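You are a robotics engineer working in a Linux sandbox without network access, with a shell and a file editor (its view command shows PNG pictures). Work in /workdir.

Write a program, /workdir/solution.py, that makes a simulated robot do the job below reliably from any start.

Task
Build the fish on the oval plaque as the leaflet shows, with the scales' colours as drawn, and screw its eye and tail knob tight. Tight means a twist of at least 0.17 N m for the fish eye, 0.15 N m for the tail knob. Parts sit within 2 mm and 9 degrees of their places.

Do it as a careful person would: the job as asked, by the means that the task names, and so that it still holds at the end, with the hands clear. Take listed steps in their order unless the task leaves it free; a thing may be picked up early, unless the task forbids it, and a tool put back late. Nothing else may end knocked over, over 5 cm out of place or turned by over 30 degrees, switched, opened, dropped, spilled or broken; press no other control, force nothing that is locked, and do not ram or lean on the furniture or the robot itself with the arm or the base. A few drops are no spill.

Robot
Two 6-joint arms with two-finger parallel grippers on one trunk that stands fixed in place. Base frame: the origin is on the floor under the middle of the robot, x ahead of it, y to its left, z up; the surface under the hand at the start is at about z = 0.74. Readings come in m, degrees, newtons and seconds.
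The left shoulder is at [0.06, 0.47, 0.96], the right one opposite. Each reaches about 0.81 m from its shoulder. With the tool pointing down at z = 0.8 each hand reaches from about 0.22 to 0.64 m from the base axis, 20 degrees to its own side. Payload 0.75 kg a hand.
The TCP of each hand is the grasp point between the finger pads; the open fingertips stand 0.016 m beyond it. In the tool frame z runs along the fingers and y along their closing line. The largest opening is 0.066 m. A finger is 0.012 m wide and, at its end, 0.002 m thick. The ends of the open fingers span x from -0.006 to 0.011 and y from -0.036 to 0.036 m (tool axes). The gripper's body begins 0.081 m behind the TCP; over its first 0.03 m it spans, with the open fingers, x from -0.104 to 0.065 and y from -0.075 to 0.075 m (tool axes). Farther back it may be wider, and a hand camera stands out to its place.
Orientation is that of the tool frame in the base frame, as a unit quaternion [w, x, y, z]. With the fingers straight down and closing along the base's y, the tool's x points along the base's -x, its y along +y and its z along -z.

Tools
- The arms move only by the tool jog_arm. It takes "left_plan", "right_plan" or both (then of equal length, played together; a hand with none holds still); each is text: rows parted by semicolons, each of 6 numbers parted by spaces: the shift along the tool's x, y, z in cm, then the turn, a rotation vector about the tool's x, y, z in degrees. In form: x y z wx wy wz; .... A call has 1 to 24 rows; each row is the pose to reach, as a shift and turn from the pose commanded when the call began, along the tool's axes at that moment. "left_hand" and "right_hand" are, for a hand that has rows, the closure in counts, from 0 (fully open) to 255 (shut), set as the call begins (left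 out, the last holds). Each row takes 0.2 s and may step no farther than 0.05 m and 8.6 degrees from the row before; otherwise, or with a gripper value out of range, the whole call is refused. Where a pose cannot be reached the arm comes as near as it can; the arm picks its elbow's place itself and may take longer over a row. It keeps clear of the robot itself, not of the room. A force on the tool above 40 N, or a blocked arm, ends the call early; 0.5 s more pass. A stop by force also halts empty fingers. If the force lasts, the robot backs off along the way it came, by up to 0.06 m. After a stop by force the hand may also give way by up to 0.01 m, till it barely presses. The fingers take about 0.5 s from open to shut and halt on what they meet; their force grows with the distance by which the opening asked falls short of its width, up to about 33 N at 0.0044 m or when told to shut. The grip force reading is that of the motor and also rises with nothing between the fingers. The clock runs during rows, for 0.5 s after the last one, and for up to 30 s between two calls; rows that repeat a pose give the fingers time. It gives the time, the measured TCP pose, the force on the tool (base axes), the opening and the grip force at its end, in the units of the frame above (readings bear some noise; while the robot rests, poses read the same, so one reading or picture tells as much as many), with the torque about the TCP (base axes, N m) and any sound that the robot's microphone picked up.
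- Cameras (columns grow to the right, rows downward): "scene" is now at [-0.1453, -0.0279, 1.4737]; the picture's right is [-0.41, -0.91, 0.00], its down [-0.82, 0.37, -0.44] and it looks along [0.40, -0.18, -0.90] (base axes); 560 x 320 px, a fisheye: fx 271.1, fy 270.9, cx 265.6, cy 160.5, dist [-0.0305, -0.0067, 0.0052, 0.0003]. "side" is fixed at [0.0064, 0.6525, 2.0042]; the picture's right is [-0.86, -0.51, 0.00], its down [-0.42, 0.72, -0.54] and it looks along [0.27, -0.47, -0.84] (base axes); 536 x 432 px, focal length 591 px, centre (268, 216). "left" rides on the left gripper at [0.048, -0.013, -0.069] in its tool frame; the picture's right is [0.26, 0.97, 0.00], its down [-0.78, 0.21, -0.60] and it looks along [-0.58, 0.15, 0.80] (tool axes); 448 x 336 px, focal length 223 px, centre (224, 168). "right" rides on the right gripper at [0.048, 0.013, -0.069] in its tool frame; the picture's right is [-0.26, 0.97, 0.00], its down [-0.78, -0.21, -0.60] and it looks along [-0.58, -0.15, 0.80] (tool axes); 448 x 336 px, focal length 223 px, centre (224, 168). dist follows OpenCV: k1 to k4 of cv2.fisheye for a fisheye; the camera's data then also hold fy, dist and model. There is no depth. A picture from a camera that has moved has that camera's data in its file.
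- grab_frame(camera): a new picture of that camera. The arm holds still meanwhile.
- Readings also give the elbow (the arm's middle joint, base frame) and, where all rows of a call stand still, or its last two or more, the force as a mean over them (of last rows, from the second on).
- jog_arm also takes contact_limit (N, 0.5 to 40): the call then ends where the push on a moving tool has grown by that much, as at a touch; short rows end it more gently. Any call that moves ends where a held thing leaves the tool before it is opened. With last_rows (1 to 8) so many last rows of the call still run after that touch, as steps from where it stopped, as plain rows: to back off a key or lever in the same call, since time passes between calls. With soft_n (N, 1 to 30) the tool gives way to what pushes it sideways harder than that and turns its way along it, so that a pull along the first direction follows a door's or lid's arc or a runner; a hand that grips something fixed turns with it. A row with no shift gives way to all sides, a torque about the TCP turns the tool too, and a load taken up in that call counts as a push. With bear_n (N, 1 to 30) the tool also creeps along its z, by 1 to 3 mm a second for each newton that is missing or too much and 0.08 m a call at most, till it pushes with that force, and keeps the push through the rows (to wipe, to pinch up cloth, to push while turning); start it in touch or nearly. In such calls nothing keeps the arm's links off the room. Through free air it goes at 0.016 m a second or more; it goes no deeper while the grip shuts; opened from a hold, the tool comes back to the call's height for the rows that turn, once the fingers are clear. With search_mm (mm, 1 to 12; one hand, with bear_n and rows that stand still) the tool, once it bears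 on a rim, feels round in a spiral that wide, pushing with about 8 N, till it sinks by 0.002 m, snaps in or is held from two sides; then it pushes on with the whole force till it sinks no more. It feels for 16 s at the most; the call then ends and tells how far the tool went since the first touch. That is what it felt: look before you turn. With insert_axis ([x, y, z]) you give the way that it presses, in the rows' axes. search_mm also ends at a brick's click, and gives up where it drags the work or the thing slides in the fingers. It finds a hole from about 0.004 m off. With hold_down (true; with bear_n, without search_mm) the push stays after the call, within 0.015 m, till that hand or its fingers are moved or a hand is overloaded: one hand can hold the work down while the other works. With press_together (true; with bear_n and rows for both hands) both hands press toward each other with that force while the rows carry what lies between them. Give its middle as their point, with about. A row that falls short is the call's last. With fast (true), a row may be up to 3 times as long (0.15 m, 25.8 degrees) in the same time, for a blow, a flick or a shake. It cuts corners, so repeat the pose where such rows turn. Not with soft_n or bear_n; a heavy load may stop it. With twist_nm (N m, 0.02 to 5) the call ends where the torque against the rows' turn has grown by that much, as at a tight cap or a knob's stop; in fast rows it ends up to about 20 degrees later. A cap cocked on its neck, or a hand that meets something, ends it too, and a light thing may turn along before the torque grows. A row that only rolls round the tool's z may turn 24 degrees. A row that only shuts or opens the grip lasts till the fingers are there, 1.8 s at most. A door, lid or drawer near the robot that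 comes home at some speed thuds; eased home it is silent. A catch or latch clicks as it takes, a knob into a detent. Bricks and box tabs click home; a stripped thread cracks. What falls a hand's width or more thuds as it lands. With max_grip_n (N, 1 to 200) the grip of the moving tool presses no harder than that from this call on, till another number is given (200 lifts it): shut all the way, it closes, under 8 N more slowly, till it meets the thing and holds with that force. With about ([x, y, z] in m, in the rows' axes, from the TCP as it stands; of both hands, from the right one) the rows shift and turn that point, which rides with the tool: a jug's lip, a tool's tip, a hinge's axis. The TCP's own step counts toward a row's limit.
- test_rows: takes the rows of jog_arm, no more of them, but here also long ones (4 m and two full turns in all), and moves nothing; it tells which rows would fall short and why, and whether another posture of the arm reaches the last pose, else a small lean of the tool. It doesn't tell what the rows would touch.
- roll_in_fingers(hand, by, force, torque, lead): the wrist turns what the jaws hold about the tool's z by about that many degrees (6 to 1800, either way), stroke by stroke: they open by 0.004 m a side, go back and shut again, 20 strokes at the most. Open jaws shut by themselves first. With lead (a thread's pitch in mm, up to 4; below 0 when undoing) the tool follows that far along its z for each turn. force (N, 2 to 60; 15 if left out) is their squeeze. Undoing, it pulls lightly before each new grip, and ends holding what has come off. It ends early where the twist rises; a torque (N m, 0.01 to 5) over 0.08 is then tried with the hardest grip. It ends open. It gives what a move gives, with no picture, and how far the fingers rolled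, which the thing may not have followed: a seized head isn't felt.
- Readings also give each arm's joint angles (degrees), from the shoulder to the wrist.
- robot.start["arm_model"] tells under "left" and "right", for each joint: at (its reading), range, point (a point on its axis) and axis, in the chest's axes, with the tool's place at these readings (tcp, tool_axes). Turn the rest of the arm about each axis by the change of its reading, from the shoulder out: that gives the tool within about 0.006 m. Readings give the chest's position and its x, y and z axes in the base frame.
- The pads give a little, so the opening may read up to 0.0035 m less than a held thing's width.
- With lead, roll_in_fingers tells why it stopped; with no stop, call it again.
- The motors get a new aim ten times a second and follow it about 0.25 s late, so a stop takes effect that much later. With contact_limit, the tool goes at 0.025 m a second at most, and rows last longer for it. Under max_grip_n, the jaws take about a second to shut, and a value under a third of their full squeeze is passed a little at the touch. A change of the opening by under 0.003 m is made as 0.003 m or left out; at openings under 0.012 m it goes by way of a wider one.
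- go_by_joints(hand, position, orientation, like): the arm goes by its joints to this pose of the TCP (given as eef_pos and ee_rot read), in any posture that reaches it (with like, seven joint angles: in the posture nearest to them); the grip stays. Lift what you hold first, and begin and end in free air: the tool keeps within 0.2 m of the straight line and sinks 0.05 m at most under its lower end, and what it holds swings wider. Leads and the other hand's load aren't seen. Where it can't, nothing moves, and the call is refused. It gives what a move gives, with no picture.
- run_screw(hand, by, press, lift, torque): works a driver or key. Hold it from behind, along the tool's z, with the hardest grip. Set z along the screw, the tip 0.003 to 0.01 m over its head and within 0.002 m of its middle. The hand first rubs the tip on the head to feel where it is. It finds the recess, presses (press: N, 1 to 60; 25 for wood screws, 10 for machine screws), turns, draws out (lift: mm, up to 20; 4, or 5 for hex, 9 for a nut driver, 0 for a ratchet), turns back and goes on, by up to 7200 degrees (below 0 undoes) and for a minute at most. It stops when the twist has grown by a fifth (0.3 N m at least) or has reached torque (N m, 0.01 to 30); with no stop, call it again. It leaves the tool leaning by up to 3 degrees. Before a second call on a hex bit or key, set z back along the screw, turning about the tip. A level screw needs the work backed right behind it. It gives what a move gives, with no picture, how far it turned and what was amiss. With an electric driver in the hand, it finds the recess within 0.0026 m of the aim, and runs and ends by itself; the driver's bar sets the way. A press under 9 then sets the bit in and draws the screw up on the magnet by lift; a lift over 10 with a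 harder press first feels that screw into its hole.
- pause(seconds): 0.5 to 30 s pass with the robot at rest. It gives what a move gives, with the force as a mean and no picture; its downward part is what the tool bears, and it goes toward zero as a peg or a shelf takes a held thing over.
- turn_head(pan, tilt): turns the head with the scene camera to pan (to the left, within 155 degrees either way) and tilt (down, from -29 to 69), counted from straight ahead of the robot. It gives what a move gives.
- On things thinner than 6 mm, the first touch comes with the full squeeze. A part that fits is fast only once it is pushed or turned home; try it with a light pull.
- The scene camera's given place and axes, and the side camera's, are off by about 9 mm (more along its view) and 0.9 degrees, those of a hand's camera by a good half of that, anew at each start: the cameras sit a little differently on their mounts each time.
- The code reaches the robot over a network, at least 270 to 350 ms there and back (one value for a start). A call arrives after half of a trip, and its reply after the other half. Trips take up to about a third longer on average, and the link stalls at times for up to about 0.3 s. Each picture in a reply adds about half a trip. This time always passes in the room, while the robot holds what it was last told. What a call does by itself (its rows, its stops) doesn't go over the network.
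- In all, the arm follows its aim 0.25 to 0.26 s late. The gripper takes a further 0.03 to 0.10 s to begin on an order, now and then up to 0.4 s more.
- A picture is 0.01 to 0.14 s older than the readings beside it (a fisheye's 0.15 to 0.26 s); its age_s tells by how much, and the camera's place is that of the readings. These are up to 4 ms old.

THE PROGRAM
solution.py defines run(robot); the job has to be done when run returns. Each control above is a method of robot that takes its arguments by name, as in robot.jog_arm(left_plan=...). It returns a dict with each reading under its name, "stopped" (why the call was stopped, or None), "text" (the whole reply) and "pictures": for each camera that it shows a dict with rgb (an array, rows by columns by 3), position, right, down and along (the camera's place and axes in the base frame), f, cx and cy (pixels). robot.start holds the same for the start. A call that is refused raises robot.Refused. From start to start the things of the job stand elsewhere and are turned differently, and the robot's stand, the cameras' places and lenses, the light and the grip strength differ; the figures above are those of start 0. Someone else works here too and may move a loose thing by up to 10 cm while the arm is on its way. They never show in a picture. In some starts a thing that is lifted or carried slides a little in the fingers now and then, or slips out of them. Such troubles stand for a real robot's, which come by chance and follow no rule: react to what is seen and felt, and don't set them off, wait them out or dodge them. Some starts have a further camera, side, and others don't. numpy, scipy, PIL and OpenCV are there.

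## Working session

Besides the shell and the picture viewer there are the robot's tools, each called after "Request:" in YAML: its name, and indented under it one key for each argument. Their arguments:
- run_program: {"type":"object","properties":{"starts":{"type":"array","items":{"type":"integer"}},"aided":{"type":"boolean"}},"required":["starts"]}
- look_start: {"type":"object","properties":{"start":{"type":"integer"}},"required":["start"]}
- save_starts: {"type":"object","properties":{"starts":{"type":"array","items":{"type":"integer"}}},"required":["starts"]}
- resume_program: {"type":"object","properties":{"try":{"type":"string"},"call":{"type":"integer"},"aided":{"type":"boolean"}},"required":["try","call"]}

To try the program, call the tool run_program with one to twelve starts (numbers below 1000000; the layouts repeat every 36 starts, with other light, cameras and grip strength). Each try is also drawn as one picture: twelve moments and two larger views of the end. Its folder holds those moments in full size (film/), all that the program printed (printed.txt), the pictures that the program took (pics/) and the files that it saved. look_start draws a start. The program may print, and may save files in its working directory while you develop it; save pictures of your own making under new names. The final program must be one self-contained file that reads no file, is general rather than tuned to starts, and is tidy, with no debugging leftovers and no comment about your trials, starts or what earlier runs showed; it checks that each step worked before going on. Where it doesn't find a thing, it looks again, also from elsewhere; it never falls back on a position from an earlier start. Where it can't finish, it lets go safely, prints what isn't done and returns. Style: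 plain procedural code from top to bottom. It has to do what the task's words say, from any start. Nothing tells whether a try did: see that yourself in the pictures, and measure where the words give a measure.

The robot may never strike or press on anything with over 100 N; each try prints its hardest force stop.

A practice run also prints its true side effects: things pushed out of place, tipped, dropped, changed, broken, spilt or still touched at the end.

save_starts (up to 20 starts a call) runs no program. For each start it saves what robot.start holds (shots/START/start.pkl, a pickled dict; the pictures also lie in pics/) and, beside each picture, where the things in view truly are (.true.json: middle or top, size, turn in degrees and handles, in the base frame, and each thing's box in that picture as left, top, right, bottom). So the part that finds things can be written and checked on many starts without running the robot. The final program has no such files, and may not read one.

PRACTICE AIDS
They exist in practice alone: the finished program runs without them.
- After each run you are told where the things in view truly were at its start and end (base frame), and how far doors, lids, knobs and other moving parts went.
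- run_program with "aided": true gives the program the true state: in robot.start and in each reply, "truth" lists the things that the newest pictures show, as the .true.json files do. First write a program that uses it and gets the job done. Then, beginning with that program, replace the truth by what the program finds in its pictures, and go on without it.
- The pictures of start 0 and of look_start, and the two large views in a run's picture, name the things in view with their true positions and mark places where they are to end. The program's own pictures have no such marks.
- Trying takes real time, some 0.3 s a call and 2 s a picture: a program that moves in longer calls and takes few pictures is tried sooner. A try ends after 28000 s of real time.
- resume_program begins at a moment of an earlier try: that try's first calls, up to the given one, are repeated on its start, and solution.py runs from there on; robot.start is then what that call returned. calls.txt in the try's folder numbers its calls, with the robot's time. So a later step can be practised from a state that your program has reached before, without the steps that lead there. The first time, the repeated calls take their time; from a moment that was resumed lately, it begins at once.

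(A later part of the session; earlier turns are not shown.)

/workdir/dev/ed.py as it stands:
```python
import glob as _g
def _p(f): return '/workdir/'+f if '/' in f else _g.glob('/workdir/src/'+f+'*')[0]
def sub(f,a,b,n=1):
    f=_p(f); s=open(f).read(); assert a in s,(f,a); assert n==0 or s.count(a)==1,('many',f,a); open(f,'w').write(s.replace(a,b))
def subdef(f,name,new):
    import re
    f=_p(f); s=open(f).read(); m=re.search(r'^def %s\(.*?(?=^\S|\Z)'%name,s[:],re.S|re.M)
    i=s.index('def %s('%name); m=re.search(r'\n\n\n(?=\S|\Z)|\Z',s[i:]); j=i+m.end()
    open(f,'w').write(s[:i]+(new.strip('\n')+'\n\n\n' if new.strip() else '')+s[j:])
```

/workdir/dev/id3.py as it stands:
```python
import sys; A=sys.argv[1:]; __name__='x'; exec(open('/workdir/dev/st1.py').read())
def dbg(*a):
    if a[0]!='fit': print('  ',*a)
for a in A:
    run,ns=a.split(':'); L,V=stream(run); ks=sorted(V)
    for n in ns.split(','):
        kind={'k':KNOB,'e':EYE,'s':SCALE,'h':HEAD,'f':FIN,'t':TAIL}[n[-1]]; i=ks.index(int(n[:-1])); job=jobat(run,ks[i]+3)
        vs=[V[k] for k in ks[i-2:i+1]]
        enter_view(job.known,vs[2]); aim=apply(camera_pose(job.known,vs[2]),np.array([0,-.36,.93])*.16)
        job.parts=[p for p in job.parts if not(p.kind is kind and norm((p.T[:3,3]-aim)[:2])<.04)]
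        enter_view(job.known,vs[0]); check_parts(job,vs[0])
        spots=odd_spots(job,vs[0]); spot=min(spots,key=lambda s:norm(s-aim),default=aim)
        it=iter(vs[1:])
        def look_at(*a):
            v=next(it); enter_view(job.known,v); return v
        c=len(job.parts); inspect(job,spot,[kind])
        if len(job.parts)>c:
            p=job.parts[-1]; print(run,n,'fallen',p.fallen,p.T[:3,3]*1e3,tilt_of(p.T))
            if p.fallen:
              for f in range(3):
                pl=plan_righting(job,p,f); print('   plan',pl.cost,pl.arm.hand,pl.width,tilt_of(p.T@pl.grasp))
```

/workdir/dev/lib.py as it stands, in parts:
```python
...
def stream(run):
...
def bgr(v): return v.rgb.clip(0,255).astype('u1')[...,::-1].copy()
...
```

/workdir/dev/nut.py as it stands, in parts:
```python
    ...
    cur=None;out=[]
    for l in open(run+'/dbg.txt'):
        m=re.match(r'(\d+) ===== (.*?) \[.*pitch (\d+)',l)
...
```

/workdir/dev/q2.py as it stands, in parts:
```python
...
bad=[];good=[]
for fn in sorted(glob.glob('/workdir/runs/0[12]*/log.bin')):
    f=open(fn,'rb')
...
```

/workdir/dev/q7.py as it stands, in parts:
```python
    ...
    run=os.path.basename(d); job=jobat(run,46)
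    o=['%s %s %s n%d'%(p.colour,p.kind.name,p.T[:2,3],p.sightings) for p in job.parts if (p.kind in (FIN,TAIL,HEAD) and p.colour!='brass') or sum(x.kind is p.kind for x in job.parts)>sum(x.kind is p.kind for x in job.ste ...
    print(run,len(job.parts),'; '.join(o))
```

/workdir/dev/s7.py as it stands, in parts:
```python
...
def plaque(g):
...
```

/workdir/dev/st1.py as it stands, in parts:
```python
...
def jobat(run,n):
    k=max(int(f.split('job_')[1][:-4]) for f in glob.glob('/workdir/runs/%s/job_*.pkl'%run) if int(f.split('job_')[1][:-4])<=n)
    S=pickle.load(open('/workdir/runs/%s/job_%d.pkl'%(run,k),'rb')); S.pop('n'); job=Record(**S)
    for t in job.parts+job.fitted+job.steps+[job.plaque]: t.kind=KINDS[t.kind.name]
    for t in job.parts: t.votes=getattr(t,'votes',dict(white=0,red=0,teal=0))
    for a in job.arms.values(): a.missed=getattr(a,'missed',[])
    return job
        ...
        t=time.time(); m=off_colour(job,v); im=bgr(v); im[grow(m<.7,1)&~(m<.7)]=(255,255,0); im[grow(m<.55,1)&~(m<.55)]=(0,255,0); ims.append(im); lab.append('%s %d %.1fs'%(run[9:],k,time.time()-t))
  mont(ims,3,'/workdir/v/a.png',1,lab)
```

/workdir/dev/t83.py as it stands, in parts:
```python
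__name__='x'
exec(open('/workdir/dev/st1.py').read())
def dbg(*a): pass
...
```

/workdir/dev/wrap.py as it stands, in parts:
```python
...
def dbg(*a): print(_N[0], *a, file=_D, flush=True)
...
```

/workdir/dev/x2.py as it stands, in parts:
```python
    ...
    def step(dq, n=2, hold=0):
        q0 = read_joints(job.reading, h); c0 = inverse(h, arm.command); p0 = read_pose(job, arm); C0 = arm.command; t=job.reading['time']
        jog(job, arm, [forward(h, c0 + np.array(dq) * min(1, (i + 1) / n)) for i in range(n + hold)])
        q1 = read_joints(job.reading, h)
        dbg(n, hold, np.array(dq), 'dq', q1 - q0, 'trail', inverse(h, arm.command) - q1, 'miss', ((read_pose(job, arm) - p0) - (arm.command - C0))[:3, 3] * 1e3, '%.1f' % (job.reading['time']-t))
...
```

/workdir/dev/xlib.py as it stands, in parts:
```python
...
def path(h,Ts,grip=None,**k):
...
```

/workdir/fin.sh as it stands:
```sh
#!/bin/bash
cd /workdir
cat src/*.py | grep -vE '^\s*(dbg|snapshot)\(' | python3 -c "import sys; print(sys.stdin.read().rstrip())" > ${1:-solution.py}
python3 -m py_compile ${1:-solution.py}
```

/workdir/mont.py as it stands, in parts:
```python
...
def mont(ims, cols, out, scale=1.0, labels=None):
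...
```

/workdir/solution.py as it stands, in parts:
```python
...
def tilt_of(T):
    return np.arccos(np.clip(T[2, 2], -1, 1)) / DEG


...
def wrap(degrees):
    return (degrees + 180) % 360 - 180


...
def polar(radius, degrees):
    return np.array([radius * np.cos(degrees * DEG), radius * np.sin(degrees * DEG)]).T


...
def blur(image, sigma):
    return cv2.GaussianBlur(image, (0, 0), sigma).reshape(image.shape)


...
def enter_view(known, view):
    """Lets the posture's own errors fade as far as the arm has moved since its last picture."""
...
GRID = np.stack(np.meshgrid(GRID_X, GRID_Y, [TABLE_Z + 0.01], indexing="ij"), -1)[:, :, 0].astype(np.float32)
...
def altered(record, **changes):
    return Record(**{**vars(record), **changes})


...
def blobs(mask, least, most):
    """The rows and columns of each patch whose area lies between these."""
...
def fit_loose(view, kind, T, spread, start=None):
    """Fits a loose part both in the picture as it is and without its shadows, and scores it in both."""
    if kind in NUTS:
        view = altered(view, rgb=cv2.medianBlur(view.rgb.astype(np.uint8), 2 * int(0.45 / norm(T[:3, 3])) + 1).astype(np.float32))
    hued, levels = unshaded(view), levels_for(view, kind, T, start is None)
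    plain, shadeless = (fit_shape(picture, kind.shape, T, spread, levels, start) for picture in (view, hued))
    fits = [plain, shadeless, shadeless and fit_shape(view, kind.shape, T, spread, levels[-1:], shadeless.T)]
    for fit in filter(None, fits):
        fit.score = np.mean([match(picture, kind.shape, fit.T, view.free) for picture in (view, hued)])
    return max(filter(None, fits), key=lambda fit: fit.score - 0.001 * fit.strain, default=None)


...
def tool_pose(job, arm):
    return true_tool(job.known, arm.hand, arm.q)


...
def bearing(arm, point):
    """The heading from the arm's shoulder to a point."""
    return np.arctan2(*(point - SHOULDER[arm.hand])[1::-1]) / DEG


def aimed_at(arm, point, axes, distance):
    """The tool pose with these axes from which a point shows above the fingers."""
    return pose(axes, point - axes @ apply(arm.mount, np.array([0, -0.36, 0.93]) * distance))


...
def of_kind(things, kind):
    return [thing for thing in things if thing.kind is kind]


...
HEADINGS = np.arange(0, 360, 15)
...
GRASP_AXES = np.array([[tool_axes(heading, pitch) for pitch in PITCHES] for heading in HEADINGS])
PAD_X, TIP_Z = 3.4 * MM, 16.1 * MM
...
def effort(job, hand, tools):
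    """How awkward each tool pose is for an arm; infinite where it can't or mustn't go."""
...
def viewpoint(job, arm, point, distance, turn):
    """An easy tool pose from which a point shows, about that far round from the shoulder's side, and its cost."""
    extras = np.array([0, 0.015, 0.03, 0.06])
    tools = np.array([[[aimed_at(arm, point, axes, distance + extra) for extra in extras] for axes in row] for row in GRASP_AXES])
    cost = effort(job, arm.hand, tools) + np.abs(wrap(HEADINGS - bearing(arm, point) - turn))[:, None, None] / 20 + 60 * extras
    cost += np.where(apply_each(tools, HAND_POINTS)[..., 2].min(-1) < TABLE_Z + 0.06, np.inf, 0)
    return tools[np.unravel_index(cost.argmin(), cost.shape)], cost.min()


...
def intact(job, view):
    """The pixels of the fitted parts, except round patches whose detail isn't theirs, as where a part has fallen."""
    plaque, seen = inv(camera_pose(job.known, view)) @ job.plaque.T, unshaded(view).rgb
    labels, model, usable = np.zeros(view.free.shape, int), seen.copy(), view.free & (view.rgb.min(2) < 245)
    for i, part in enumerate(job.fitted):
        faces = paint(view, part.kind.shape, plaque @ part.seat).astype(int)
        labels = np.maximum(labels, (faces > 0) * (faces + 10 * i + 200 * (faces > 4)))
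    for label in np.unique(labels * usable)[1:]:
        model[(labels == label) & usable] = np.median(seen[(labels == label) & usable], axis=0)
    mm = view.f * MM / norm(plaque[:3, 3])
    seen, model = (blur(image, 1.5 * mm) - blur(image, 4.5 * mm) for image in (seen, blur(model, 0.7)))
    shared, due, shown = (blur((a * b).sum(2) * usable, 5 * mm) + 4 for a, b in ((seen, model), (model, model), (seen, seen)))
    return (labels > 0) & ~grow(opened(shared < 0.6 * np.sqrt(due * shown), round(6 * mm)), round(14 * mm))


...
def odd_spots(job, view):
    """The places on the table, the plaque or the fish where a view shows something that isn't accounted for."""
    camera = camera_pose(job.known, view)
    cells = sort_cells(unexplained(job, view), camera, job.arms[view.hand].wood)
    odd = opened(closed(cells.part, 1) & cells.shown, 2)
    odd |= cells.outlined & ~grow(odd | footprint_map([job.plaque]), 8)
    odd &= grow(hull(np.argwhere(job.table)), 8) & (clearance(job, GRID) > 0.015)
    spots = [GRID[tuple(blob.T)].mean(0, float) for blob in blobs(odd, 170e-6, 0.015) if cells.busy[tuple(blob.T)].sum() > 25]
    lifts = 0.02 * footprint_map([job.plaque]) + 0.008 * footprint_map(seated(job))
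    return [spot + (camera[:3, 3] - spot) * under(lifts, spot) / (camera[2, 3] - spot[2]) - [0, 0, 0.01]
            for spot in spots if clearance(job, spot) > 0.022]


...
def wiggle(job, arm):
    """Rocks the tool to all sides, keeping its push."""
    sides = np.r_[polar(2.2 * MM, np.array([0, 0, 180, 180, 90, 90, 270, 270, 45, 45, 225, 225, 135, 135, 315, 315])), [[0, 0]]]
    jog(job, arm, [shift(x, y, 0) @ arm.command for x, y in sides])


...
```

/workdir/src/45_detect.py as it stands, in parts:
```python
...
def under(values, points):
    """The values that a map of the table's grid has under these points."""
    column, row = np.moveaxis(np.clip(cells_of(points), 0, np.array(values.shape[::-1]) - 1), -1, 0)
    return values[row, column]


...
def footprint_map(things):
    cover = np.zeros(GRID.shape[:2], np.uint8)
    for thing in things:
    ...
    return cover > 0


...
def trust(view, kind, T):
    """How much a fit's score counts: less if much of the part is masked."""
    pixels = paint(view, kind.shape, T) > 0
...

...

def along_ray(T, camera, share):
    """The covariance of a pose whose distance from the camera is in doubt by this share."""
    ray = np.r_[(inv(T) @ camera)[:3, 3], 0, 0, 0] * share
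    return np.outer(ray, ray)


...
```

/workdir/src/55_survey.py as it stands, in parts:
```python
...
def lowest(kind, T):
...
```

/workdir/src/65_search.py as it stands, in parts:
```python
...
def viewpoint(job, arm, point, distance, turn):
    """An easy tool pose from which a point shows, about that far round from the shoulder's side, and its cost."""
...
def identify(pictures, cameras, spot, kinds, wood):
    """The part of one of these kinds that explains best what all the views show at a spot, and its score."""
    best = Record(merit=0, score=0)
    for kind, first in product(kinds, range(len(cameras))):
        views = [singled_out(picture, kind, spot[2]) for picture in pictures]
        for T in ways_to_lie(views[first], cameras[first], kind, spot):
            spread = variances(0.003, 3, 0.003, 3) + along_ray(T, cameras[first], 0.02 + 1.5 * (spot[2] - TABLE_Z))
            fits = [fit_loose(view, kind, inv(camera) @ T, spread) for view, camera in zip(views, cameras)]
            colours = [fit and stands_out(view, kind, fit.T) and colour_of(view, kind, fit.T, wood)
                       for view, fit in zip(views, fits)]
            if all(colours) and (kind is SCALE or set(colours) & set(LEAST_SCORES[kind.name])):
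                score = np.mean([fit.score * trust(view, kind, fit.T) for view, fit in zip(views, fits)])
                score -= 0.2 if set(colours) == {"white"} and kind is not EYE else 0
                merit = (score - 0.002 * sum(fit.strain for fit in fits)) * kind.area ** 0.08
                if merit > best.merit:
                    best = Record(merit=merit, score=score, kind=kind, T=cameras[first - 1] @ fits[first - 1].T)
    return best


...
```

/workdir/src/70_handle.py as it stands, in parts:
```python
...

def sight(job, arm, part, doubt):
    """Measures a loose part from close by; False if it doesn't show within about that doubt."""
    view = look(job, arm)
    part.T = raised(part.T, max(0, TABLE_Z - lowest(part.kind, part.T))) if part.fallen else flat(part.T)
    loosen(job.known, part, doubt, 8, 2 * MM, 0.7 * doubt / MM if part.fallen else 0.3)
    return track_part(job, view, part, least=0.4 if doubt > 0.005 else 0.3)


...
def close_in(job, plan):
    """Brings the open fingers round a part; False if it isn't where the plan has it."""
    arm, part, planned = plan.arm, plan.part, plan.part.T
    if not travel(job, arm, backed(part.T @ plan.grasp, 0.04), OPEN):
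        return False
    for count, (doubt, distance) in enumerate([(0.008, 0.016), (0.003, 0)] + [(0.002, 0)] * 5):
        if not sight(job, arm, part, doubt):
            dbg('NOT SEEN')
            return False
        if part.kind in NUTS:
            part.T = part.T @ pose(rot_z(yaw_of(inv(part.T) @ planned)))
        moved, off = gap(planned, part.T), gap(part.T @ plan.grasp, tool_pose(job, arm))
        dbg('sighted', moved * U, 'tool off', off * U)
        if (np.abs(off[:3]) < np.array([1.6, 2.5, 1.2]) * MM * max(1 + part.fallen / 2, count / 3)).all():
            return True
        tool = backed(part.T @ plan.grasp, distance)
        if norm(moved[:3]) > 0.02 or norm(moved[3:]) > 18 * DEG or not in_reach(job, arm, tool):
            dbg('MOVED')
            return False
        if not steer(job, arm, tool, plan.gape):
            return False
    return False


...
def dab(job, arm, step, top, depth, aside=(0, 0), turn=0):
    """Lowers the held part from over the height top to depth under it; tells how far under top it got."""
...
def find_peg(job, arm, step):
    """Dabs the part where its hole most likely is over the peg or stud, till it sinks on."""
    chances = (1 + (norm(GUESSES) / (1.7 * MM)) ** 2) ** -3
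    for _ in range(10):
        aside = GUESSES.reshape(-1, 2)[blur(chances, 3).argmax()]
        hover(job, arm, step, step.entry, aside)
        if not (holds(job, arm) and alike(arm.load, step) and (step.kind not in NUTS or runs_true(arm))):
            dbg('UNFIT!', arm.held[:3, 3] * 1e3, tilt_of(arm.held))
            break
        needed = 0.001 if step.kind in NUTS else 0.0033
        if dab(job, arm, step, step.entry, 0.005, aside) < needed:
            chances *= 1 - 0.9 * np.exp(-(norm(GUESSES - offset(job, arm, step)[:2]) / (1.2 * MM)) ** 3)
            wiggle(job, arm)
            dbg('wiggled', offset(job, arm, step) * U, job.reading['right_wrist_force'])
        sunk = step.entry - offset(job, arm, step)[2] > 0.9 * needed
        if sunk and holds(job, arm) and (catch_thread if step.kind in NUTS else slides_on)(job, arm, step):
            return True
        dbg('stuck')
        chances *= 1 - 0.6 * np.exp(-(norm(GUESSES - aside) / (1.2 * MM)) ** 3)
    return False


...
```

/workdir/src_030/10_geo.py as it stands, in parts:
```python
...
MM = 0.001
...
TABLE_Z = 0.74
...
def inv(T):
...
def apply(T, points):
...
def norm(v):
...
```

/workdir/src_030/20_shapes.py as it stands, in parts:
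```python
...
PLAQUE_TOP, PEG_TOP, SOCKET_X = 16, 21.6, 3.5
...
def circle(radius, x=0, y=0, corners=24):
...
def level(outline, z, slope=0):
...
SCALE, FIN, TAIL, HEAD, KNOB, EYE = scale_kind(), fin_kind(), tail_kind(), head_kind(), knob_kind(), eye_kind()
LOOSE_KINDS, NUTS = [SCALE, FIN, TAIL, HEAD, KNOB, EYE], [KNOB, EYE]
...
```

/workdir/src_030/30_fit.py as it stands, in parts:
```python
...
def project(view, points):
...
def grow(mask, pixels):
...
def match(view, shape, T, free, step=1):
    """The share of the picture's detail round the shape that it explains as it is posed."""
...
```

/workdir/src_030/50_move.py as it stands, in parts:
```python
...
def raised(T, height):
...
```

```bash
cd /workdir && W=120 dev/d.sh 032_start101 719 760 ' fit ' | cut -c1-100; W=120 dev/d.sh 032_start101 902 910 ' fit ' | cut -c1-100; cat > /tmp/t.py <<'E'
__name__='x'
exec(open('/workdir/dev/st1.py').read())
run='032_start101'; L,V=stream(run); ks=sorted(V); i=ks.index(719); j=ks.index(742)
k=[ks[i-1],719,ks[i+3],ks[j+1],ks[j+3],ks[j+7]]
mont([bgr(V[n]) for n in k],3,'/workdir/v/a.png',1,[str(n) for n in k])
E
python3 /tmp/t.py; grep -n "def ways_to_lie" -A32 src/45_detect.py
```

```text
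719 INSPECT! [0.32 -0.13] 0.81 ('tail knob', 161, ([0.32, -0.13, 0.76]))
719 ===== tail knob [0.32 -0.13] right 18.2 pitch 124 False t 1375.8
721 sighted [1.19 -1.99 -0.62 -1.53 -0.61 0.] tool off [-3.38 -1.6 -39.81 -0.71 0.95 -1.05]
723 sighted [1.14 -1.21 -0.66 -2.12 -1.45 -0.] tool off [0.39 0.5 -15.64 -0.74 0.01 -0.65]
725 sighted [1.28 -0.93 -0.68 -2.1 -1.94 -0.] tool off [-0.42 -0.57 -10.13 0.67 -0.33 -1.46]
727 sighted [1.08 -0.99 -1.09 -2.02 -1.45 -0.] tool off [-0.78 -0.07 -10.25 1.43 0.21 -1.05]
729 sighted [1.31 -0.91 -1.06 -1.98 -1.55 -0.] tool off [-0.83 -0.03 -9.98 1.3 0.11 -1.42]
731 sighted [1.4 -0.85 -1.09 -1.9 -1.74 0.] tool off [-0.7 -0.26 -9.95 1.17 -0.13 -1.45]
733 sighted [1.31 -0.75 -1.37 -2.11 -1.48 -0.] tool off [-0.92 -0.1 -9.61 1.18 0.18 -1.21]
742 INSPECT! [0.32 -0.13] 0.83 ('tail knob', 5, ([0.32, -0.12, 0.75]))
742 ===== tail knob [0.32 -0.13] right 3.1 pitch 8 False t 1418.2
745 sighted [-1.71 2.76 -0.39 1.07 7.58 -0.] tool off [-5.51 1.45 -41. -1.11 7.88 0.17]
747 sighted [-3.2 2.44 -0.64 0.86 8.28 0.] tool off [2.02 -0.03 -16. 0.36 1.02 -0.24]
749 sighted [-3.68 2.7 -0.8 0.4 8.6 -0.] tool off [1.82 -0.51 -2.21 0.67 0.67 -0.02]
751 sighted [-4.05 2.6 -1.22 -0.23 9.1 -0.] tool off [2.05 -0.48 -2.82 1.04 0.94 0.08]
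753 sighted [-4.49 2.52 -1.48 -0.41 9.44 -0.] tool off [2.48 -0.8 -3.87 0.41 0.59 0.01]
755 sighted [-4.61 2.56 -1.82 -0.14 9.88 0.] tool off [2.37 -0.91 -4.28 0.22 0.84 0.3]
757 sighted [-4.84 2.54 -2.13 -0.23 10.38 -0.] tool off [2.76 -0.62 -4.78 0.43 1.19 0.11]
902 ===== tail knob [0.32 -0.12] right 3.4 pitch 12 False t 1777.7
904 sighted [2.47 -3.55 0.46 -3.29 -2.09 -0.] tool off [0.46 1.05 -39.11 -3.77 -1.1 -0.76]
906 sighted [2.36 -3.63 0.85 -3.19 -1.37 -0.] tool off [-0.15 0.17 -14.6 0.47 -0.44 0.36]
908 sighted [2.27 -3.84 0.97 -2.02 -3.21 -0.] tool off [-0.84 -0.16 -0.42 -0.32 2.46 -0.13]
910 grip 0.0206 0.02
230:def ways_to_lie(view, camera, kind, spot):
231-    """The poses that fit best for each way in which a part may lie near a spot; above the table it may be propped up."""
232-    view, ways, lift = unshaded(view), [], spot[2] - TABLE_Z
233-    for rest in kind.rests:
234-        tries = []
235-        for turn in [0] if kind in NUTS and abs(rest[2, 2]) > 0.9 else range(0, 360, 20):
236-            lying = pose(rot_z(turn), spot) @ rest
237-            T, spread = inv(camera) @ lying, on_level(lying, variances(0.008, 12, 0.004 + lift / 2, 6 + 400 * lift))
238-            step = min(levels_for(view, kind, T)[0][0], 2)
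239-            start = slide(view, kind.shape, T, spread, step, view.free)
240-            tries.append((match(view, kind.shape, start, view.free, step) * trust(view, kind, start), T, spread, start))
241-        fits = [fit_shape(view, kind.shape, T, spread, levels_for(view, kind, T), start)
242-                for _, T, spread, start in sorted(tries, key=lambda entry: -entry[0])[:4]]
243-        for fit in filter(None, fits):
244-            fit.score *= trust(view, kind, fit.T)
245-        ways += sorted(filter(None, fits), key=lambda fit: 0.003 * fit.strain - fit.score)[:4 if kind in NUTS else 1]
246-    return [camera @ fit.T for fit in ways if fit.score > max(way.score for way in ways) - 0.2]
247-
248-
249-def find_boards(view, camera, wood):
250-    """Where the plaque may lie going by its outline alone, each pose with its merit."""
251-    cells, boards = sort_cells(view, camera, wood), []
252-    for blob in blobs(opened(closed(opened(cells.board, 2), 6), 6), 0.015, 0.1):
253-        overlap, T = match_outline(PLAQUE, np.argwhere(hull(blob) & cells.shown), cells.shown, range(0, 360, 10), 4)
254-        fit = overlap > 0.6 and fit_shape(view, BOARD, inv(camera) @ T, 4 * ON_TABLE, [(8, 1.5), (4, 1.5), (2, 1.5)])
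255-        if fit:
256-            boards.append((fit.score * overlap * len(blob) ** 0.5, camera @ fit.T))
257-    return boards
258-
259-
260-def plaque_guesses(view, camera, last):
261-    """Where the plaque most likely lies if it has been pushed from its last pose."""
262-    fits = []
```

View /workdir/v/a.png

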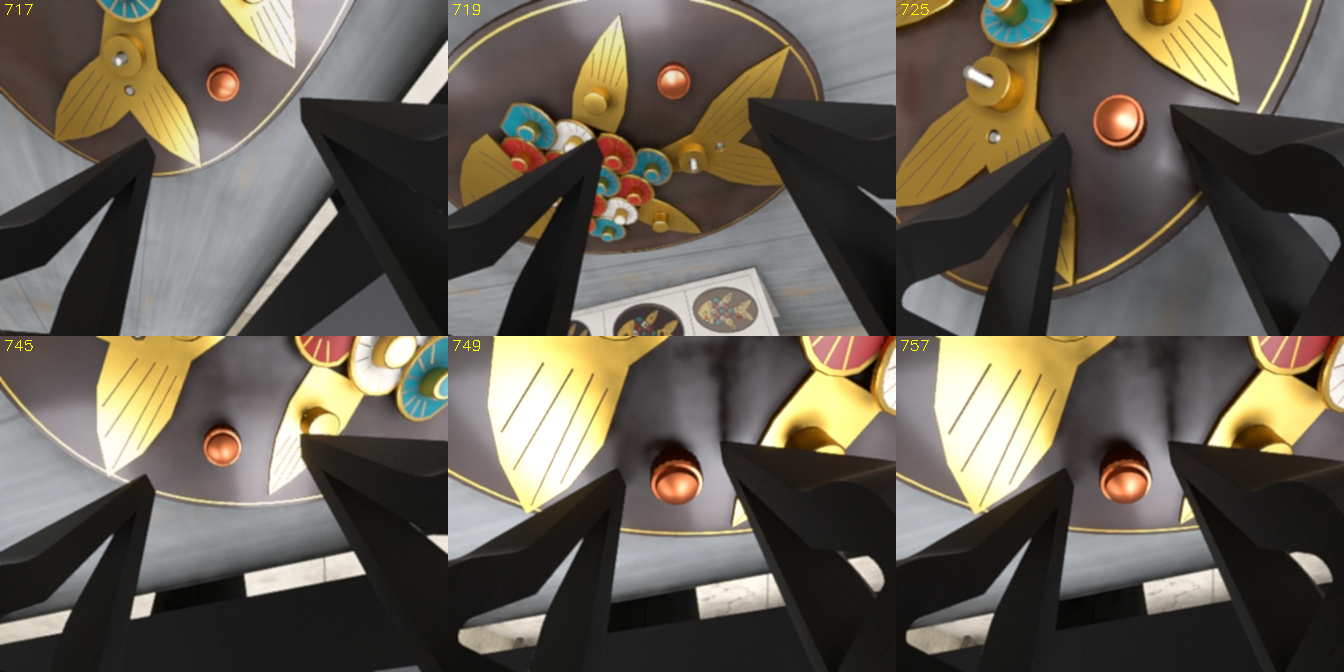

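```bash
cd /workdir && grep -n "^KNOB\|^EYE" -A4 src/20_shapes.py | cut -c1-200; grep -n "def knob_faces\|def eye_faces\|def nut_faces" -A8 src/20_shapes.py | cut -c1-180; cat > /tmp/t.py <<'E'
import re
__name__='x'
exec(open('/workdir/dev/st1.py').read())
ims=[];lab=[]
for d in sorted(glob.glob('/workdir/runs/0[23]*_start*')):
    if not os.path.exists(d+'/dbg.txt') or not os.path.exists(d+'/log.bin'): continue
    H=[m for m in (re.match(r"(\d+) INSPECT! \[.*?\] ([\d.]+) \('(tail knob|eye)', (\d+), array\(\[(.*?)\]",l) for l in open(d+'/dbg.txt')) if m and float(m[2])>.45 and int(m[4])>105]
    if not H: continue
    L,V=stream(os.path.basename(d)); ks=sorted(V)
    for m in H[:3]:
        i=ks.index(int(m[1])); p=np.array(m[5].split(','),float)
        for k in ks[i-1:i+1]:
            x,y=project(V[k],apply(inv(V[k].C),p)); ims.append(cv2.resize(cv2.getRectSubPix(bgr(V[k]),(80,80),(float(x),float(y))),(160,160),interpolation=cv2.INTER_CUBIC)); lab.append('%s %s %s'%(os.path.basename(d).replace('_start',':'),m[1],m[4]))
print(len(ims)); mont(ims[:40],8,'/workdir/v/a.png',1,lab[:40])
E
python3 /tmp/t.py
```

```text
20
```

View /workdir/v/a.png

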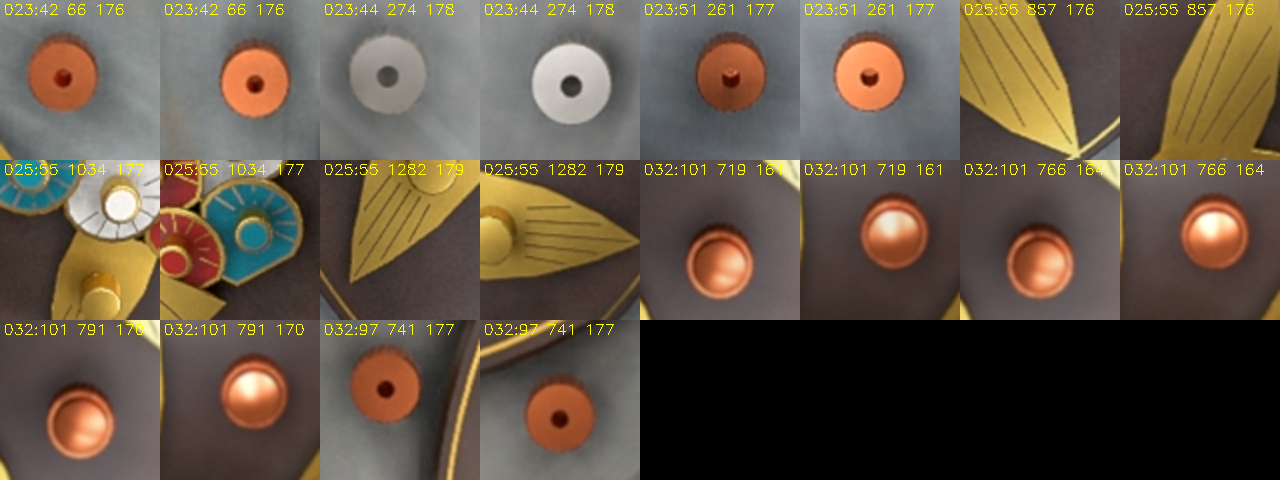

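```bash
cd /workdir && grep -n "KNOB\|EYE" src/20_shapes.py | cut -c1-200; grep -n "^def .*nut\|^def .*knob\|^def .*eye" -A9 src/20_shapes.py | cut -c1-170; grep -n "^def footprint_map" -A10 src/45_detect.py; grep -n "^def under" -A5 src/45_detect.py
```

```text
174:SCALE, FIN, TAIL, HEAD, KNOB, EYE = scale_kind(), fin_kind(), tail_kind(), head_kind(), knob_kind(), eye_kind()
175:LOOSE_KINDS, NUTS = [SCALE, FIN, TAIL, HEAD, KNOB, EYE], [KNOB, EYE]
137:def knob_kind():
138-    faces = (face(5, circle(3), 0.7) + face(2, circle(10.2), 0.7)
139-             + turned(1, [(10.2, 0.7), (10.7, 1.2), (10.7, 12)]) + turned(2, [(10.25, 12), (9.2, 13)])
140-             + turned(3, [(8.8, 11.7), (7.87, 15.1)]) + turned(4, [(7.87, 15.1), (4, 17)]))
141-    return make_kind("tail knob", faces, circle(11.5), 17, 20, 3, [(0, 90), (0, 180)],
142-                     all_round((0, 0, 6), circle(10.2)))
143-
144-
145:def eye_kind():
146-    faces = (face(4, circle(3), 0.7) + face(2, circle(11.3), 0.7)
147-             + turned(1, [(11.3, 0.7), (11.8, 1.2), (11.8, 11.4)]) + face(2, circle(11.8), 11.4)
148-             + turned(3, [(10.8, 12.1), (10.2, 14.6), (5.3, 17)]) + face(4, circle(5.42), 17.5))
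149-    return make_kind("eye", faces, circle(11.8), 19, 22.4, 3, [(0, 90), (0, 180)],
150-                     all_round((0, 0, 6), circle(11.4)))
151-
152-
153-def oval(a, b):
154-    return circle(np.array([a, b]), OVAL_MIDDLE[0] / MM, 0, 96)
27:def footprint_map(things):
28-    cover = np.zeros(GRID.shape[:2], np.uint8)
29-    for thing in things:
30-        cv2.fillPoly(cover, [cells_of(footprint(thing.kind, thing.T))], 1)
31-    return cover > 0
32-
33-
34-def hues(rgb):
35-    """Redness and blueness, as logarithms of their share against green."""
36-    logs = np.log(rgb + 8)
37-    return logs[..., ::2] - logs[..., 1:2]
17:def under(values, points):
18-    """The values that a map of the table's grid has under these points."""
19-    column, row = np.moveaxis(np.clip(cells_of(points), 0, np.array(values.shape[::-1]) - 1), -1, 0)
20-    return values[row, column]
21-
22-
```

```bash
cd /workdir && rm -rf src_032 && cp -r src src_032 && cat > /tmp/e.py <<'E'
exec(open('/workdir/dev/ed.py').read())
sub('45','''def along_ray(''','''def lacks_hole(view, kind, T):
    """Whether a nut is fitted with its underside toward the camera although no dark hole shows there."""
    if kind not in NUTS or T[:3, 2] @ T[:3, 3] < 0.6 * norm(T[:3, 3]):
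        return False
    rings = [project(view, apply(T, level(circle(radius) * MM, 0))) for radius in (1.8, 7)]
    hole, around = cv2.remap(view.rgb.mean(2), np.array(rings, np.float32), None, cv2.INTER_LINEAR)
    return np.percentile(hole, 25) > 0.88 * np.percentile(around, 25)


def along_ray(''')
sub('65','''                score = np.mean([fit.score * trust(view, kind, fit.T) for view, fit in zip(views, fits)])
''','''                score = np.mean([fit.score * trust(view, kind, fit.T) - 0.15 * lacks_hole(view, kind, fit.T)
                                 for view, fit in zip(views, fits)])
''')
sub('70','''def sight(job, arm, part, doubt):''','''def unsunk(job, part):
    """A fallen part's pose, raised till none of it is inside the table or the plaque."""
    points = apply(part.T, part.kind.shape.points)
    floor = TABLE_Z + PLAQUE_TOP * MM * ~grow(~footprint_map([job.plaque]), 5)
    return raised(part.T, max(0, (under(floor, points) - points[:, 2]).max()))


def sight(job, arm, part, doubt):''')
sub('70','raised(part.T, max(0, TABLE_Z - lowest(part.kind, part.T))) if part.fallen','unsunk(job, part) if part.fallen')
sub('70','''        if (np.abs(off[:3]) < np.array([1.6, 2.5, 1.2]) * MM * max(1 + part.fallen / 2, count / 3)).all():
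''','''        slack = np.array([1.6, 2.5, 3 if part.fallen and count > 3 else 1.2]) * MM
        if (np.abs(off[:3]) < slack * max(1 + part.fallen / 2, count / 3)).all():
''')
sub('70','''        needed = 0.001 if step.kind in NUTS else 0.0033
        if dab(job, arm, step, step.entry, 0.005, aside) < needed:''','''        if dab(job, arm, step, step.entry, 0.005, aside) < 0.0033:''')
sub('70','''> 0.9 * needed
''','''> (0.001 if step.kind in NUTS else 0.003)
''')
E
python3 /tmp/e.py; grep -n "^CELL" src/*.py; grep -n "^def singled_out" -A14 src/45_detect.py; (python3 dev/id3.py 032_start101:719k,766k,791k 2>&1 | grep -v plan | cut -c1-160) & python3 dev/id3.py 032_start97:741k 032_start101:742k 2>&1 | grep -v plan | cut -c1-160; wait
```

```text
src/45_detect.py:3:CELL = 0.002
49:def singled_out(view, kind, z):
50-    """The view in which a part that lies at this height shows best: on the plaque only its hue tells the tail knob."""
51-    if kind is not KNOB or z < TABLE_Z + 0.01:
52-        return view
53-    copper = np.exp(-(norm(hues(blur(view.rgb, 1.2)) - [0.66, -0.52]) / 0.35) ** 4)
54-    return altered(view, rgb=cv2.medianBlur((255 * copper).astype(np.uint8), 7)[..., None] * np.float32([0.8, 0.44, 0.28]))
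55-
56-
57-def opened(mask, cells):
58-    return grow(~grow(~mask, cells), cells)
59-
60-
61-def closed(mask, cells):
62-    return ~grow(~grow(mask, cells), cells)
63-
   INSPECT! [ 0.49 -0.24] 0.84 ('tail knob', 177, array([ 0.49, -0.24,  0.76]))
032_start97 741k fallen True [ 494.39 -244.33  757.82] 179.3718902038243
   INSPECT! [ 0.32 -0.13] 0.82 ('tail knob', 3, array([ 0.32, -0.12,  0.76]))
032_start101 742k fallen True [ 315.4  -123.97  763.55] 4.3274011762536855
   INSPECT! [ 0.32 -0.12] 0.81 ('tail knob', 8, array([ 0.32, -0.12,  0.75]))
032_start101 719k fallen True [ 320.23 -124.27  749.26] 9.719364101830658
   INSPECT! [ 0.32 -0.13] 0.81 ('tail knob', 2, array([ 0.31, -0.12,  0.76]))
032_start101 766k fallen True [ 315.39 -123.47  763.73] 5.658086558167313
   INSPECT! [ 0.32 -0.13] 0.81 ('tail knob', 7, array([ 0.32, -0.12,  0.75]))
032_start101 791k fallen True [ 318.66 -124.18  748.44] 9.78125179399835
```

```bash
cd /workdir && cat > /tmp/e.py <<'E'
exec(open('/workdir/dev/ed.py').read())
subdef('45','lacks_hole','''def hole_sign(view, kind, T):
    """For a tail knob fitted with its underside toward the camera, 1 if a dark hole shows there and -1 if none; else 0."""
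    if kind is not KNOB or T[:3, 2] @ T[:3, 3] < 0.6 * norm(T[:3, 3]):
        return 0
    rings = [project(view, apply(T, level(circle(radius) * MM, 0))) for radius in (1.8, 6.5)]
    hole, around = cv2.remap(view.rgb.mean(2), np.array(rings, np.float32), None, cv2.INTER_LINEAR)
    dbg('hole %.2f' % (np.percentile(hole, 25) / np.percentile(around, 25)))
    return 1 if np.percentile(hole, 25) < 0.75 * np.percentile(around, 25) else -1
''')
sub('65','''                score = np.mean([fit.score * trust(view, kind, fit.T) - 0.15 * lacks_hole(view, kind, fit.T)
                                 for view, fit in zip(views, fits)])
''','''                score = np.mean([fit.score * trust(picture, kind, fit.T) + 0.07 * hole_sign(picture, kind, fit.T)
                                 for picture, fit in zip(pictures, fits)])
''')
sub('dev/id3.py',"if a[0]!='fit': print('  ',*a)","if a[0]!='fit': print('  ',*a,end='' if a[0][:4]=='hole' else '\\n')")
E
python3 /tmp/e.py; grep -H "INSPECT.*tail knob" runs/0{26,27,28,29,30,31,32}*/dbg.txt | sed 's/runs.//;s/.dbg.txt//;s/INSPECT! \[[^]]*\]//;s/array//;s/.tail knob.,//' | awk '$2>0.5' | cut -c1-70 | grep -v start101 | head -20;  (python3 dev/id3.py 032_start101:719k,766k,791k,927k 2>&1 | grep -v plan | cut -c1-260) & python3 dev/id3.py 032_start97:741k 032_start101:742k 2>&1 | grep -v plan | cut -c1-260; wait
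```

```text
026_start52:616  0.51 ( 82, ([ 0.36, -0.29,  0.79]))
026_start52:634  0.59 ( 88, ([ 0.3 , -0.28,  0.77]))
026_start52:690  0.54 ( 85, ([ 0.4 , -0.4 ,  0.82]))
026_start52:736  0.61 ( 76, ([ 0.36, -0.34,  0.81]))
026_start52:781  0.65 ( 75, ([ 0.29, -0.29,  0.76]))
026_start52:867  0.51 ( 80, ([ 0.39, -0.24,  0.81]))
026_start52:923  0.63 ( 83, ([ 0.34, -0.15,  0.82]))
026_start52:1018  0.54 ( 70, ([ 0.36, -0.17,  0.8 ]))
026_start52:1055  0.53 ( 89, ([ 0.35, -0.17,  0.81]))
026_start52:1116  0.56 ( 87, ([ 0.43, -0.32,  0.78]))
026_start52:1137  0.69 ( 20, ([ 0.42, -0.38,  0.78]))
026_start52:1143  0.52 ( 5, ([ 0.43, -0.36,  0.78]))
026_start52:1153  0.57 ( 27, ([ 0.39, -0.33,  0.76]))
027_start53:676  0.73 ( 5, ([ 0.37, -0.02,  0.74]))
028_start61:706  0.75 ( 3, ([ 0.53, -0.26,  0.74]))
028_start64:659  0.67 ( 4, ([ 0.22, -0.56,  0.74]))
028_start64:692  0.68 ( 3, ([ 0.22, -0.56,  0.74]))
028_start64:725  0.68 ( 3, ([ 0.22, -0.56,  0.74]))
028_start64:757  0.67 ( 3, ([ 0.22, -0.56,  0.74]))
028_start64:778  0.67 ( 3, ([ 0.23, -0.55,  0.74]))
   hole 0.25   hole 0.27   hole 0.25   hole 0.27   INSPECT! [ 0.49 -0.24] 0.91 ('tail knob', 177, array([ 0.49, -0.24,  0.76]))
032_start97 741k fallen True [ 494.39 -244.33  757.82] 179.3718902038243
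   hole 1.69   hole 1.22   hole 1.61   hole 1.75   INSPECT! [ 0.32 -0.13] 0.82 ('tail knob', 3, array([ 0.32, -0.12,  0.76]))
032_start101 742k fallen True [ 315.4  -123.97  763.55] 4.3274011762536855
   hole 1.74   hole 1.22   hole 1.55   hole 1.80   INSPECT! [ 0.32 -0.12] 0.81 ('tail knob', 8, array([ 0.32, -0.12,  0.75]))
032_start101 719k fallen True [ 320.23 -124.27  749.26] 9.719364101830658
   hole 1.69   hole 1.28   hole 1.55   hole 1.77   INSPECT! [ 0.32 -0.13] 0.81 ('tail knob', 2, array([ 0.31, -0.12,  0.76]))
032_start101 766k fallen True [ 315.39 -123.47  763.73] 5.658086558167313
   hole 1.19   hole 1.66   hole 1.18   hole 1.60   hole 1.80   INSPECT! [ 0.32 -0.13] 0.81 ('tail knob', 7, array([ 0.32, -0.12,  0.75]))
032_start101 791k fallen True [ 318.66 -124.18  748.44] 9.78125179399835
   hole 1.51   hole 1.79   hole 1.54   hole 1.79   INSPECT! [0.29 0.  ] 0.66 ('tail knob', 4, array([0.29, 0.  , 0.74]))
032_start101 927k fallen False [290.15   1.02 740.  ] 0.04512132607239016
```

```bash
cd /workdir && cat > /tmp/t.py <<'E'
__name__='x'
exec(open('/workdir/dev/st1.py').read())
def dbg(*a): pass
run='032_start101'; L,V=stream(run)
for n,ks in ((742,(745,747,749,751)),(902,(904,906,908))):
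    job=jobat(run,n); part=of_kind(job.parts,KNOB)[0]; arm=job.arms['right']
    for k in ks:
        def look(job,arm): enter_view(job.known,V[k]); arm.q=V[k].q; return V[k]
        print(k,sight(job,arm,part,.008 if k==ks[0] else .003),part.T[:3,3]*1e3,tilt_of(part.T),apply(tool_pose(job,arm),[0,0,TIP_Z])*1e3)
E
python3 /tmp/t.py; ./fin.sh; wc -l solution.py; awk 'length>125{print FILENAME": "FNR": "length}' solution.py; grep -n "dbg\|snapshot\|truth\|open(\|pickle" solution.py; sed -n 1,40p solution.py; grep -n "^ *#" solution.py | cut -c1-130
```

```text
745 True [ 318.75 -122.88  756.41] 1.5387233917857845 [ 318.76 -123.85  799.13]
747 True [ 317.91 -123.33  755.77] 1.69803117029827 [ 320.51 -122.51  773.03]
749 True [ 317.02 -122.95  755.21] 2.654333773473467 [ 318.25 -121.82  759.14]
751 True [ 316.65 -123.03  754.87] 3.5347758940889293 [ 318.43 -121.78  759.27]
904 True [ 318.91 -124.54  757.19] 10.728660420369591 [ 316.83 -119.02  797.4 ]
906 True [ 318.56 -124.51  757.34] 10.580553643559831 [ 318.89 -122.96  773.5 ]
908 True [ 318.54 -124.46  757.26] 12.591007638577267 [ 318.79 -124.37  759.53]
2149 solution.py
solution.py: 793: 130
solution.py: 1582: 130
solution.py: 1583: 127
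solution.py: 1632: 126
solution.py: 1672: 126
solution.py: 1894: 128
"""Builds the fish on the oval plaque and screws its tail knob and eye tight."""
from itertools import product
from types import SimpleNamespace as Record

import cv2
import numpy as np
from scipy.ndimage import map_coordinates, median_filter
from scipy.spatial.transform import Rotation

cv2.setNumThreads(1)
MM = 0.001
DEG = np.pi / 180
TABLE_Z = 0.74
HANDS = ("left", "right")


# ---------------------------------------------------------------- geometry

def rot(vector):
    return cv2.Rodrigues(np.array(vector, float))[0]


def rotvec(R):
    return Rotation.from_matrix(R).as_rotvec()


def rot_z(degrees):
    return rot([0, 0, degrees * DEG])


def pose(R=np.eye(3), p=(0, 0, 0)):
    T = np.eye(4)
    T[:3, :3], T[:3, 3] = R, p
    return T


def shift(x, y, z):
    return pose(p=(x, y, z))


17:# ---------------------------------------------------------------- geometry
96:# ---------------------------------------------------------------- the arms' kinematics
152:# ---------------------------------------------------------------- the kit's shapes, in mm
153:#
154:# A shape is a list of labelled faces, from the bottom up. A part's frame lies under its
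155:# knob or boss; the plaque's lies under its middle peg, with x toward the fish's head.
332:# ---------------------------------------------------------------- fitting a shape to a picture
481:# ---------------------------------------------------------------- the hand in its own camera
544:# ---------------------------------------------------------------- what is known of arms and things
545:#
546:# One Kalman filter holds each arm's errors and each thing's pose. An arm has six joint offsets,
547:# six give-ways under the hand's weight, six joint errors that hold only near one posture and
548:# a shift of the fingers on the wrist.
646:# ---------------------------------------------------------------- finding things in a picture
959:# ---------------------------------------------------------------- moving and looking
1161:# ---------------------------------------------------------------- keeping track of things
1303:# ---------------------------------------------------------------- surveying the table
1391:# ---------------------------------------------------------------- choosing hand, grasp and relay spot
1574:# ---------------------------------------------------------------- looking for what is lost
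1743:# ---------------------------------------------------------------- picking a part up and setting it down
1842:# ---------------------------------------------------------------- fitting a part to the plaque
1962:# ---------------------------------------------------------------- screwing the tail knob and the eye on
2053:# ---------------------------------------------------------------- the job
```

```bash
cd /workdir && cat > /tmp/e.py <<'E'
exec(open('/workdir/dev/ed.py').read())
sub('45','''        view = altered(view, rgb=cv2.medianBlur(view.rgb.astype(np.uint8), 2 * int(0.45 / norm(T[:3, 3])) + 1).astype(np.float32))
''','''        knurl = 2 * int(0.45 / norm(T[:3, 3])) + 1
        view = altered(view, rgb=cv2.medianBlur(view.rgb.astype(np.uint8), knurl).astype(np.float32))
''')
sub('65','''    tools = np.array([[[aimed_at(arm, point, axes, distance + extra) for extra in extras] for axes in row] for row in GRASP_AXES])
    cost = effort(job, arm.hand, tools) + np.abs(wrap(HEADINGS - bearing(arm, point) - turn))[:, None, None] / 20 + 60 * extras
''','''    tools = np.array([[[aimed_at(arm, point, axes, distance + extra) for extra in extras] for axes in row]
                      for row in GRASP_AXES])
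    cost = effort(job, arm.hand, tools) + 60 * extras
    cost += np.abs(wrap(HEADINGS - bearing(arm, point) - turn))[:, None, None] / 20
''')
sub('65','''    shared, due, shown = (blur((a * b).sum(2) * usable, 5 * mm) + 4 for a, b in''','''    shared, due, shown = (blur((a * b).sum(2) * usable, 5 * mm) + 4
                          for a, b in''')
sub('65','''    spots = [GRID[tuple(blob.T)].mean(0, float) for blob in blobs(odd, 170e-6, 0.015) if''','''    spots = [GRID[tuple(blob.T)].mean(0, float) for blob in blobs(odd, 170e-6, 0.015)
             if''')
sub('70','''    sides = np.r_[polar(2.2 * MM, np.array([0, 0, 180, 180, 90, 90, 270, 270, 45, 45, 225, 225, 135, 135, 315, 315])), [[0, 0]]]''','''    sides = np.r_[polar(2.2 * MM, np.repeat([0, 180, 90, 270, 45, 225, 135, 315], 2)), [[0, 0]]]''')
E
python3 /tmp/e.py; cat fin.sh; ./fin.sh; python3 -m py_compile solution.py; python3 -m pyflakes solution.py 2>&1 | head; python3 -c "import solution"; awk 'length>125' solution.py | wc -l; md5sum solution.py; cp solution.py final_033.py
```

```text
#!/bin/bash
cd /workdir
cat src/*.py | grep -vE '^\s*(dbg|snapshot)\(' | python3 -c "import sys; print(sys.stdin.read().rstrip())" > ${1:-solution.py}
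python3 -m py_compile ${1:-solution.py}
python3.13: No module named pyflakes
0
91b200f2b2ebbca4b99f40129110ce6e  solution.py
```

```bash
cd /workdir && cat > /tmp/t.py <<'E'
__name__='x'
exec(open('/workdir/dev/st1.py').read())
job=jobat('032_start101',742)
print(viewpoint(job,job.arms['right'],np.array([.32,-.13,.76]),.16,60)[1], np.r_[polar(2.2 * MM, np.repeat([0, 180, 90, 270, 45, 225, 135, 315], 2)), [[0, 0]]].shape)
E
python3 /tmp/t.py; python3 dev/id3.py 032_start97:741k 2>&1 | cut -c1-150 | tail -4
```

```text
0.3702678315704276 (17, 2)
032_start97 741k fallen True [ 494.39 -244.33  757.82] 179.3718902038243
   plan 13.864477942304354 right 0.020322371841071607 155.61027366461337
   plan 13.89528291357117 right 0.020322371841071607 155.41737273469334
   plan 13.8855102709925 right 0.020322371841071607 155.3723419535883
```

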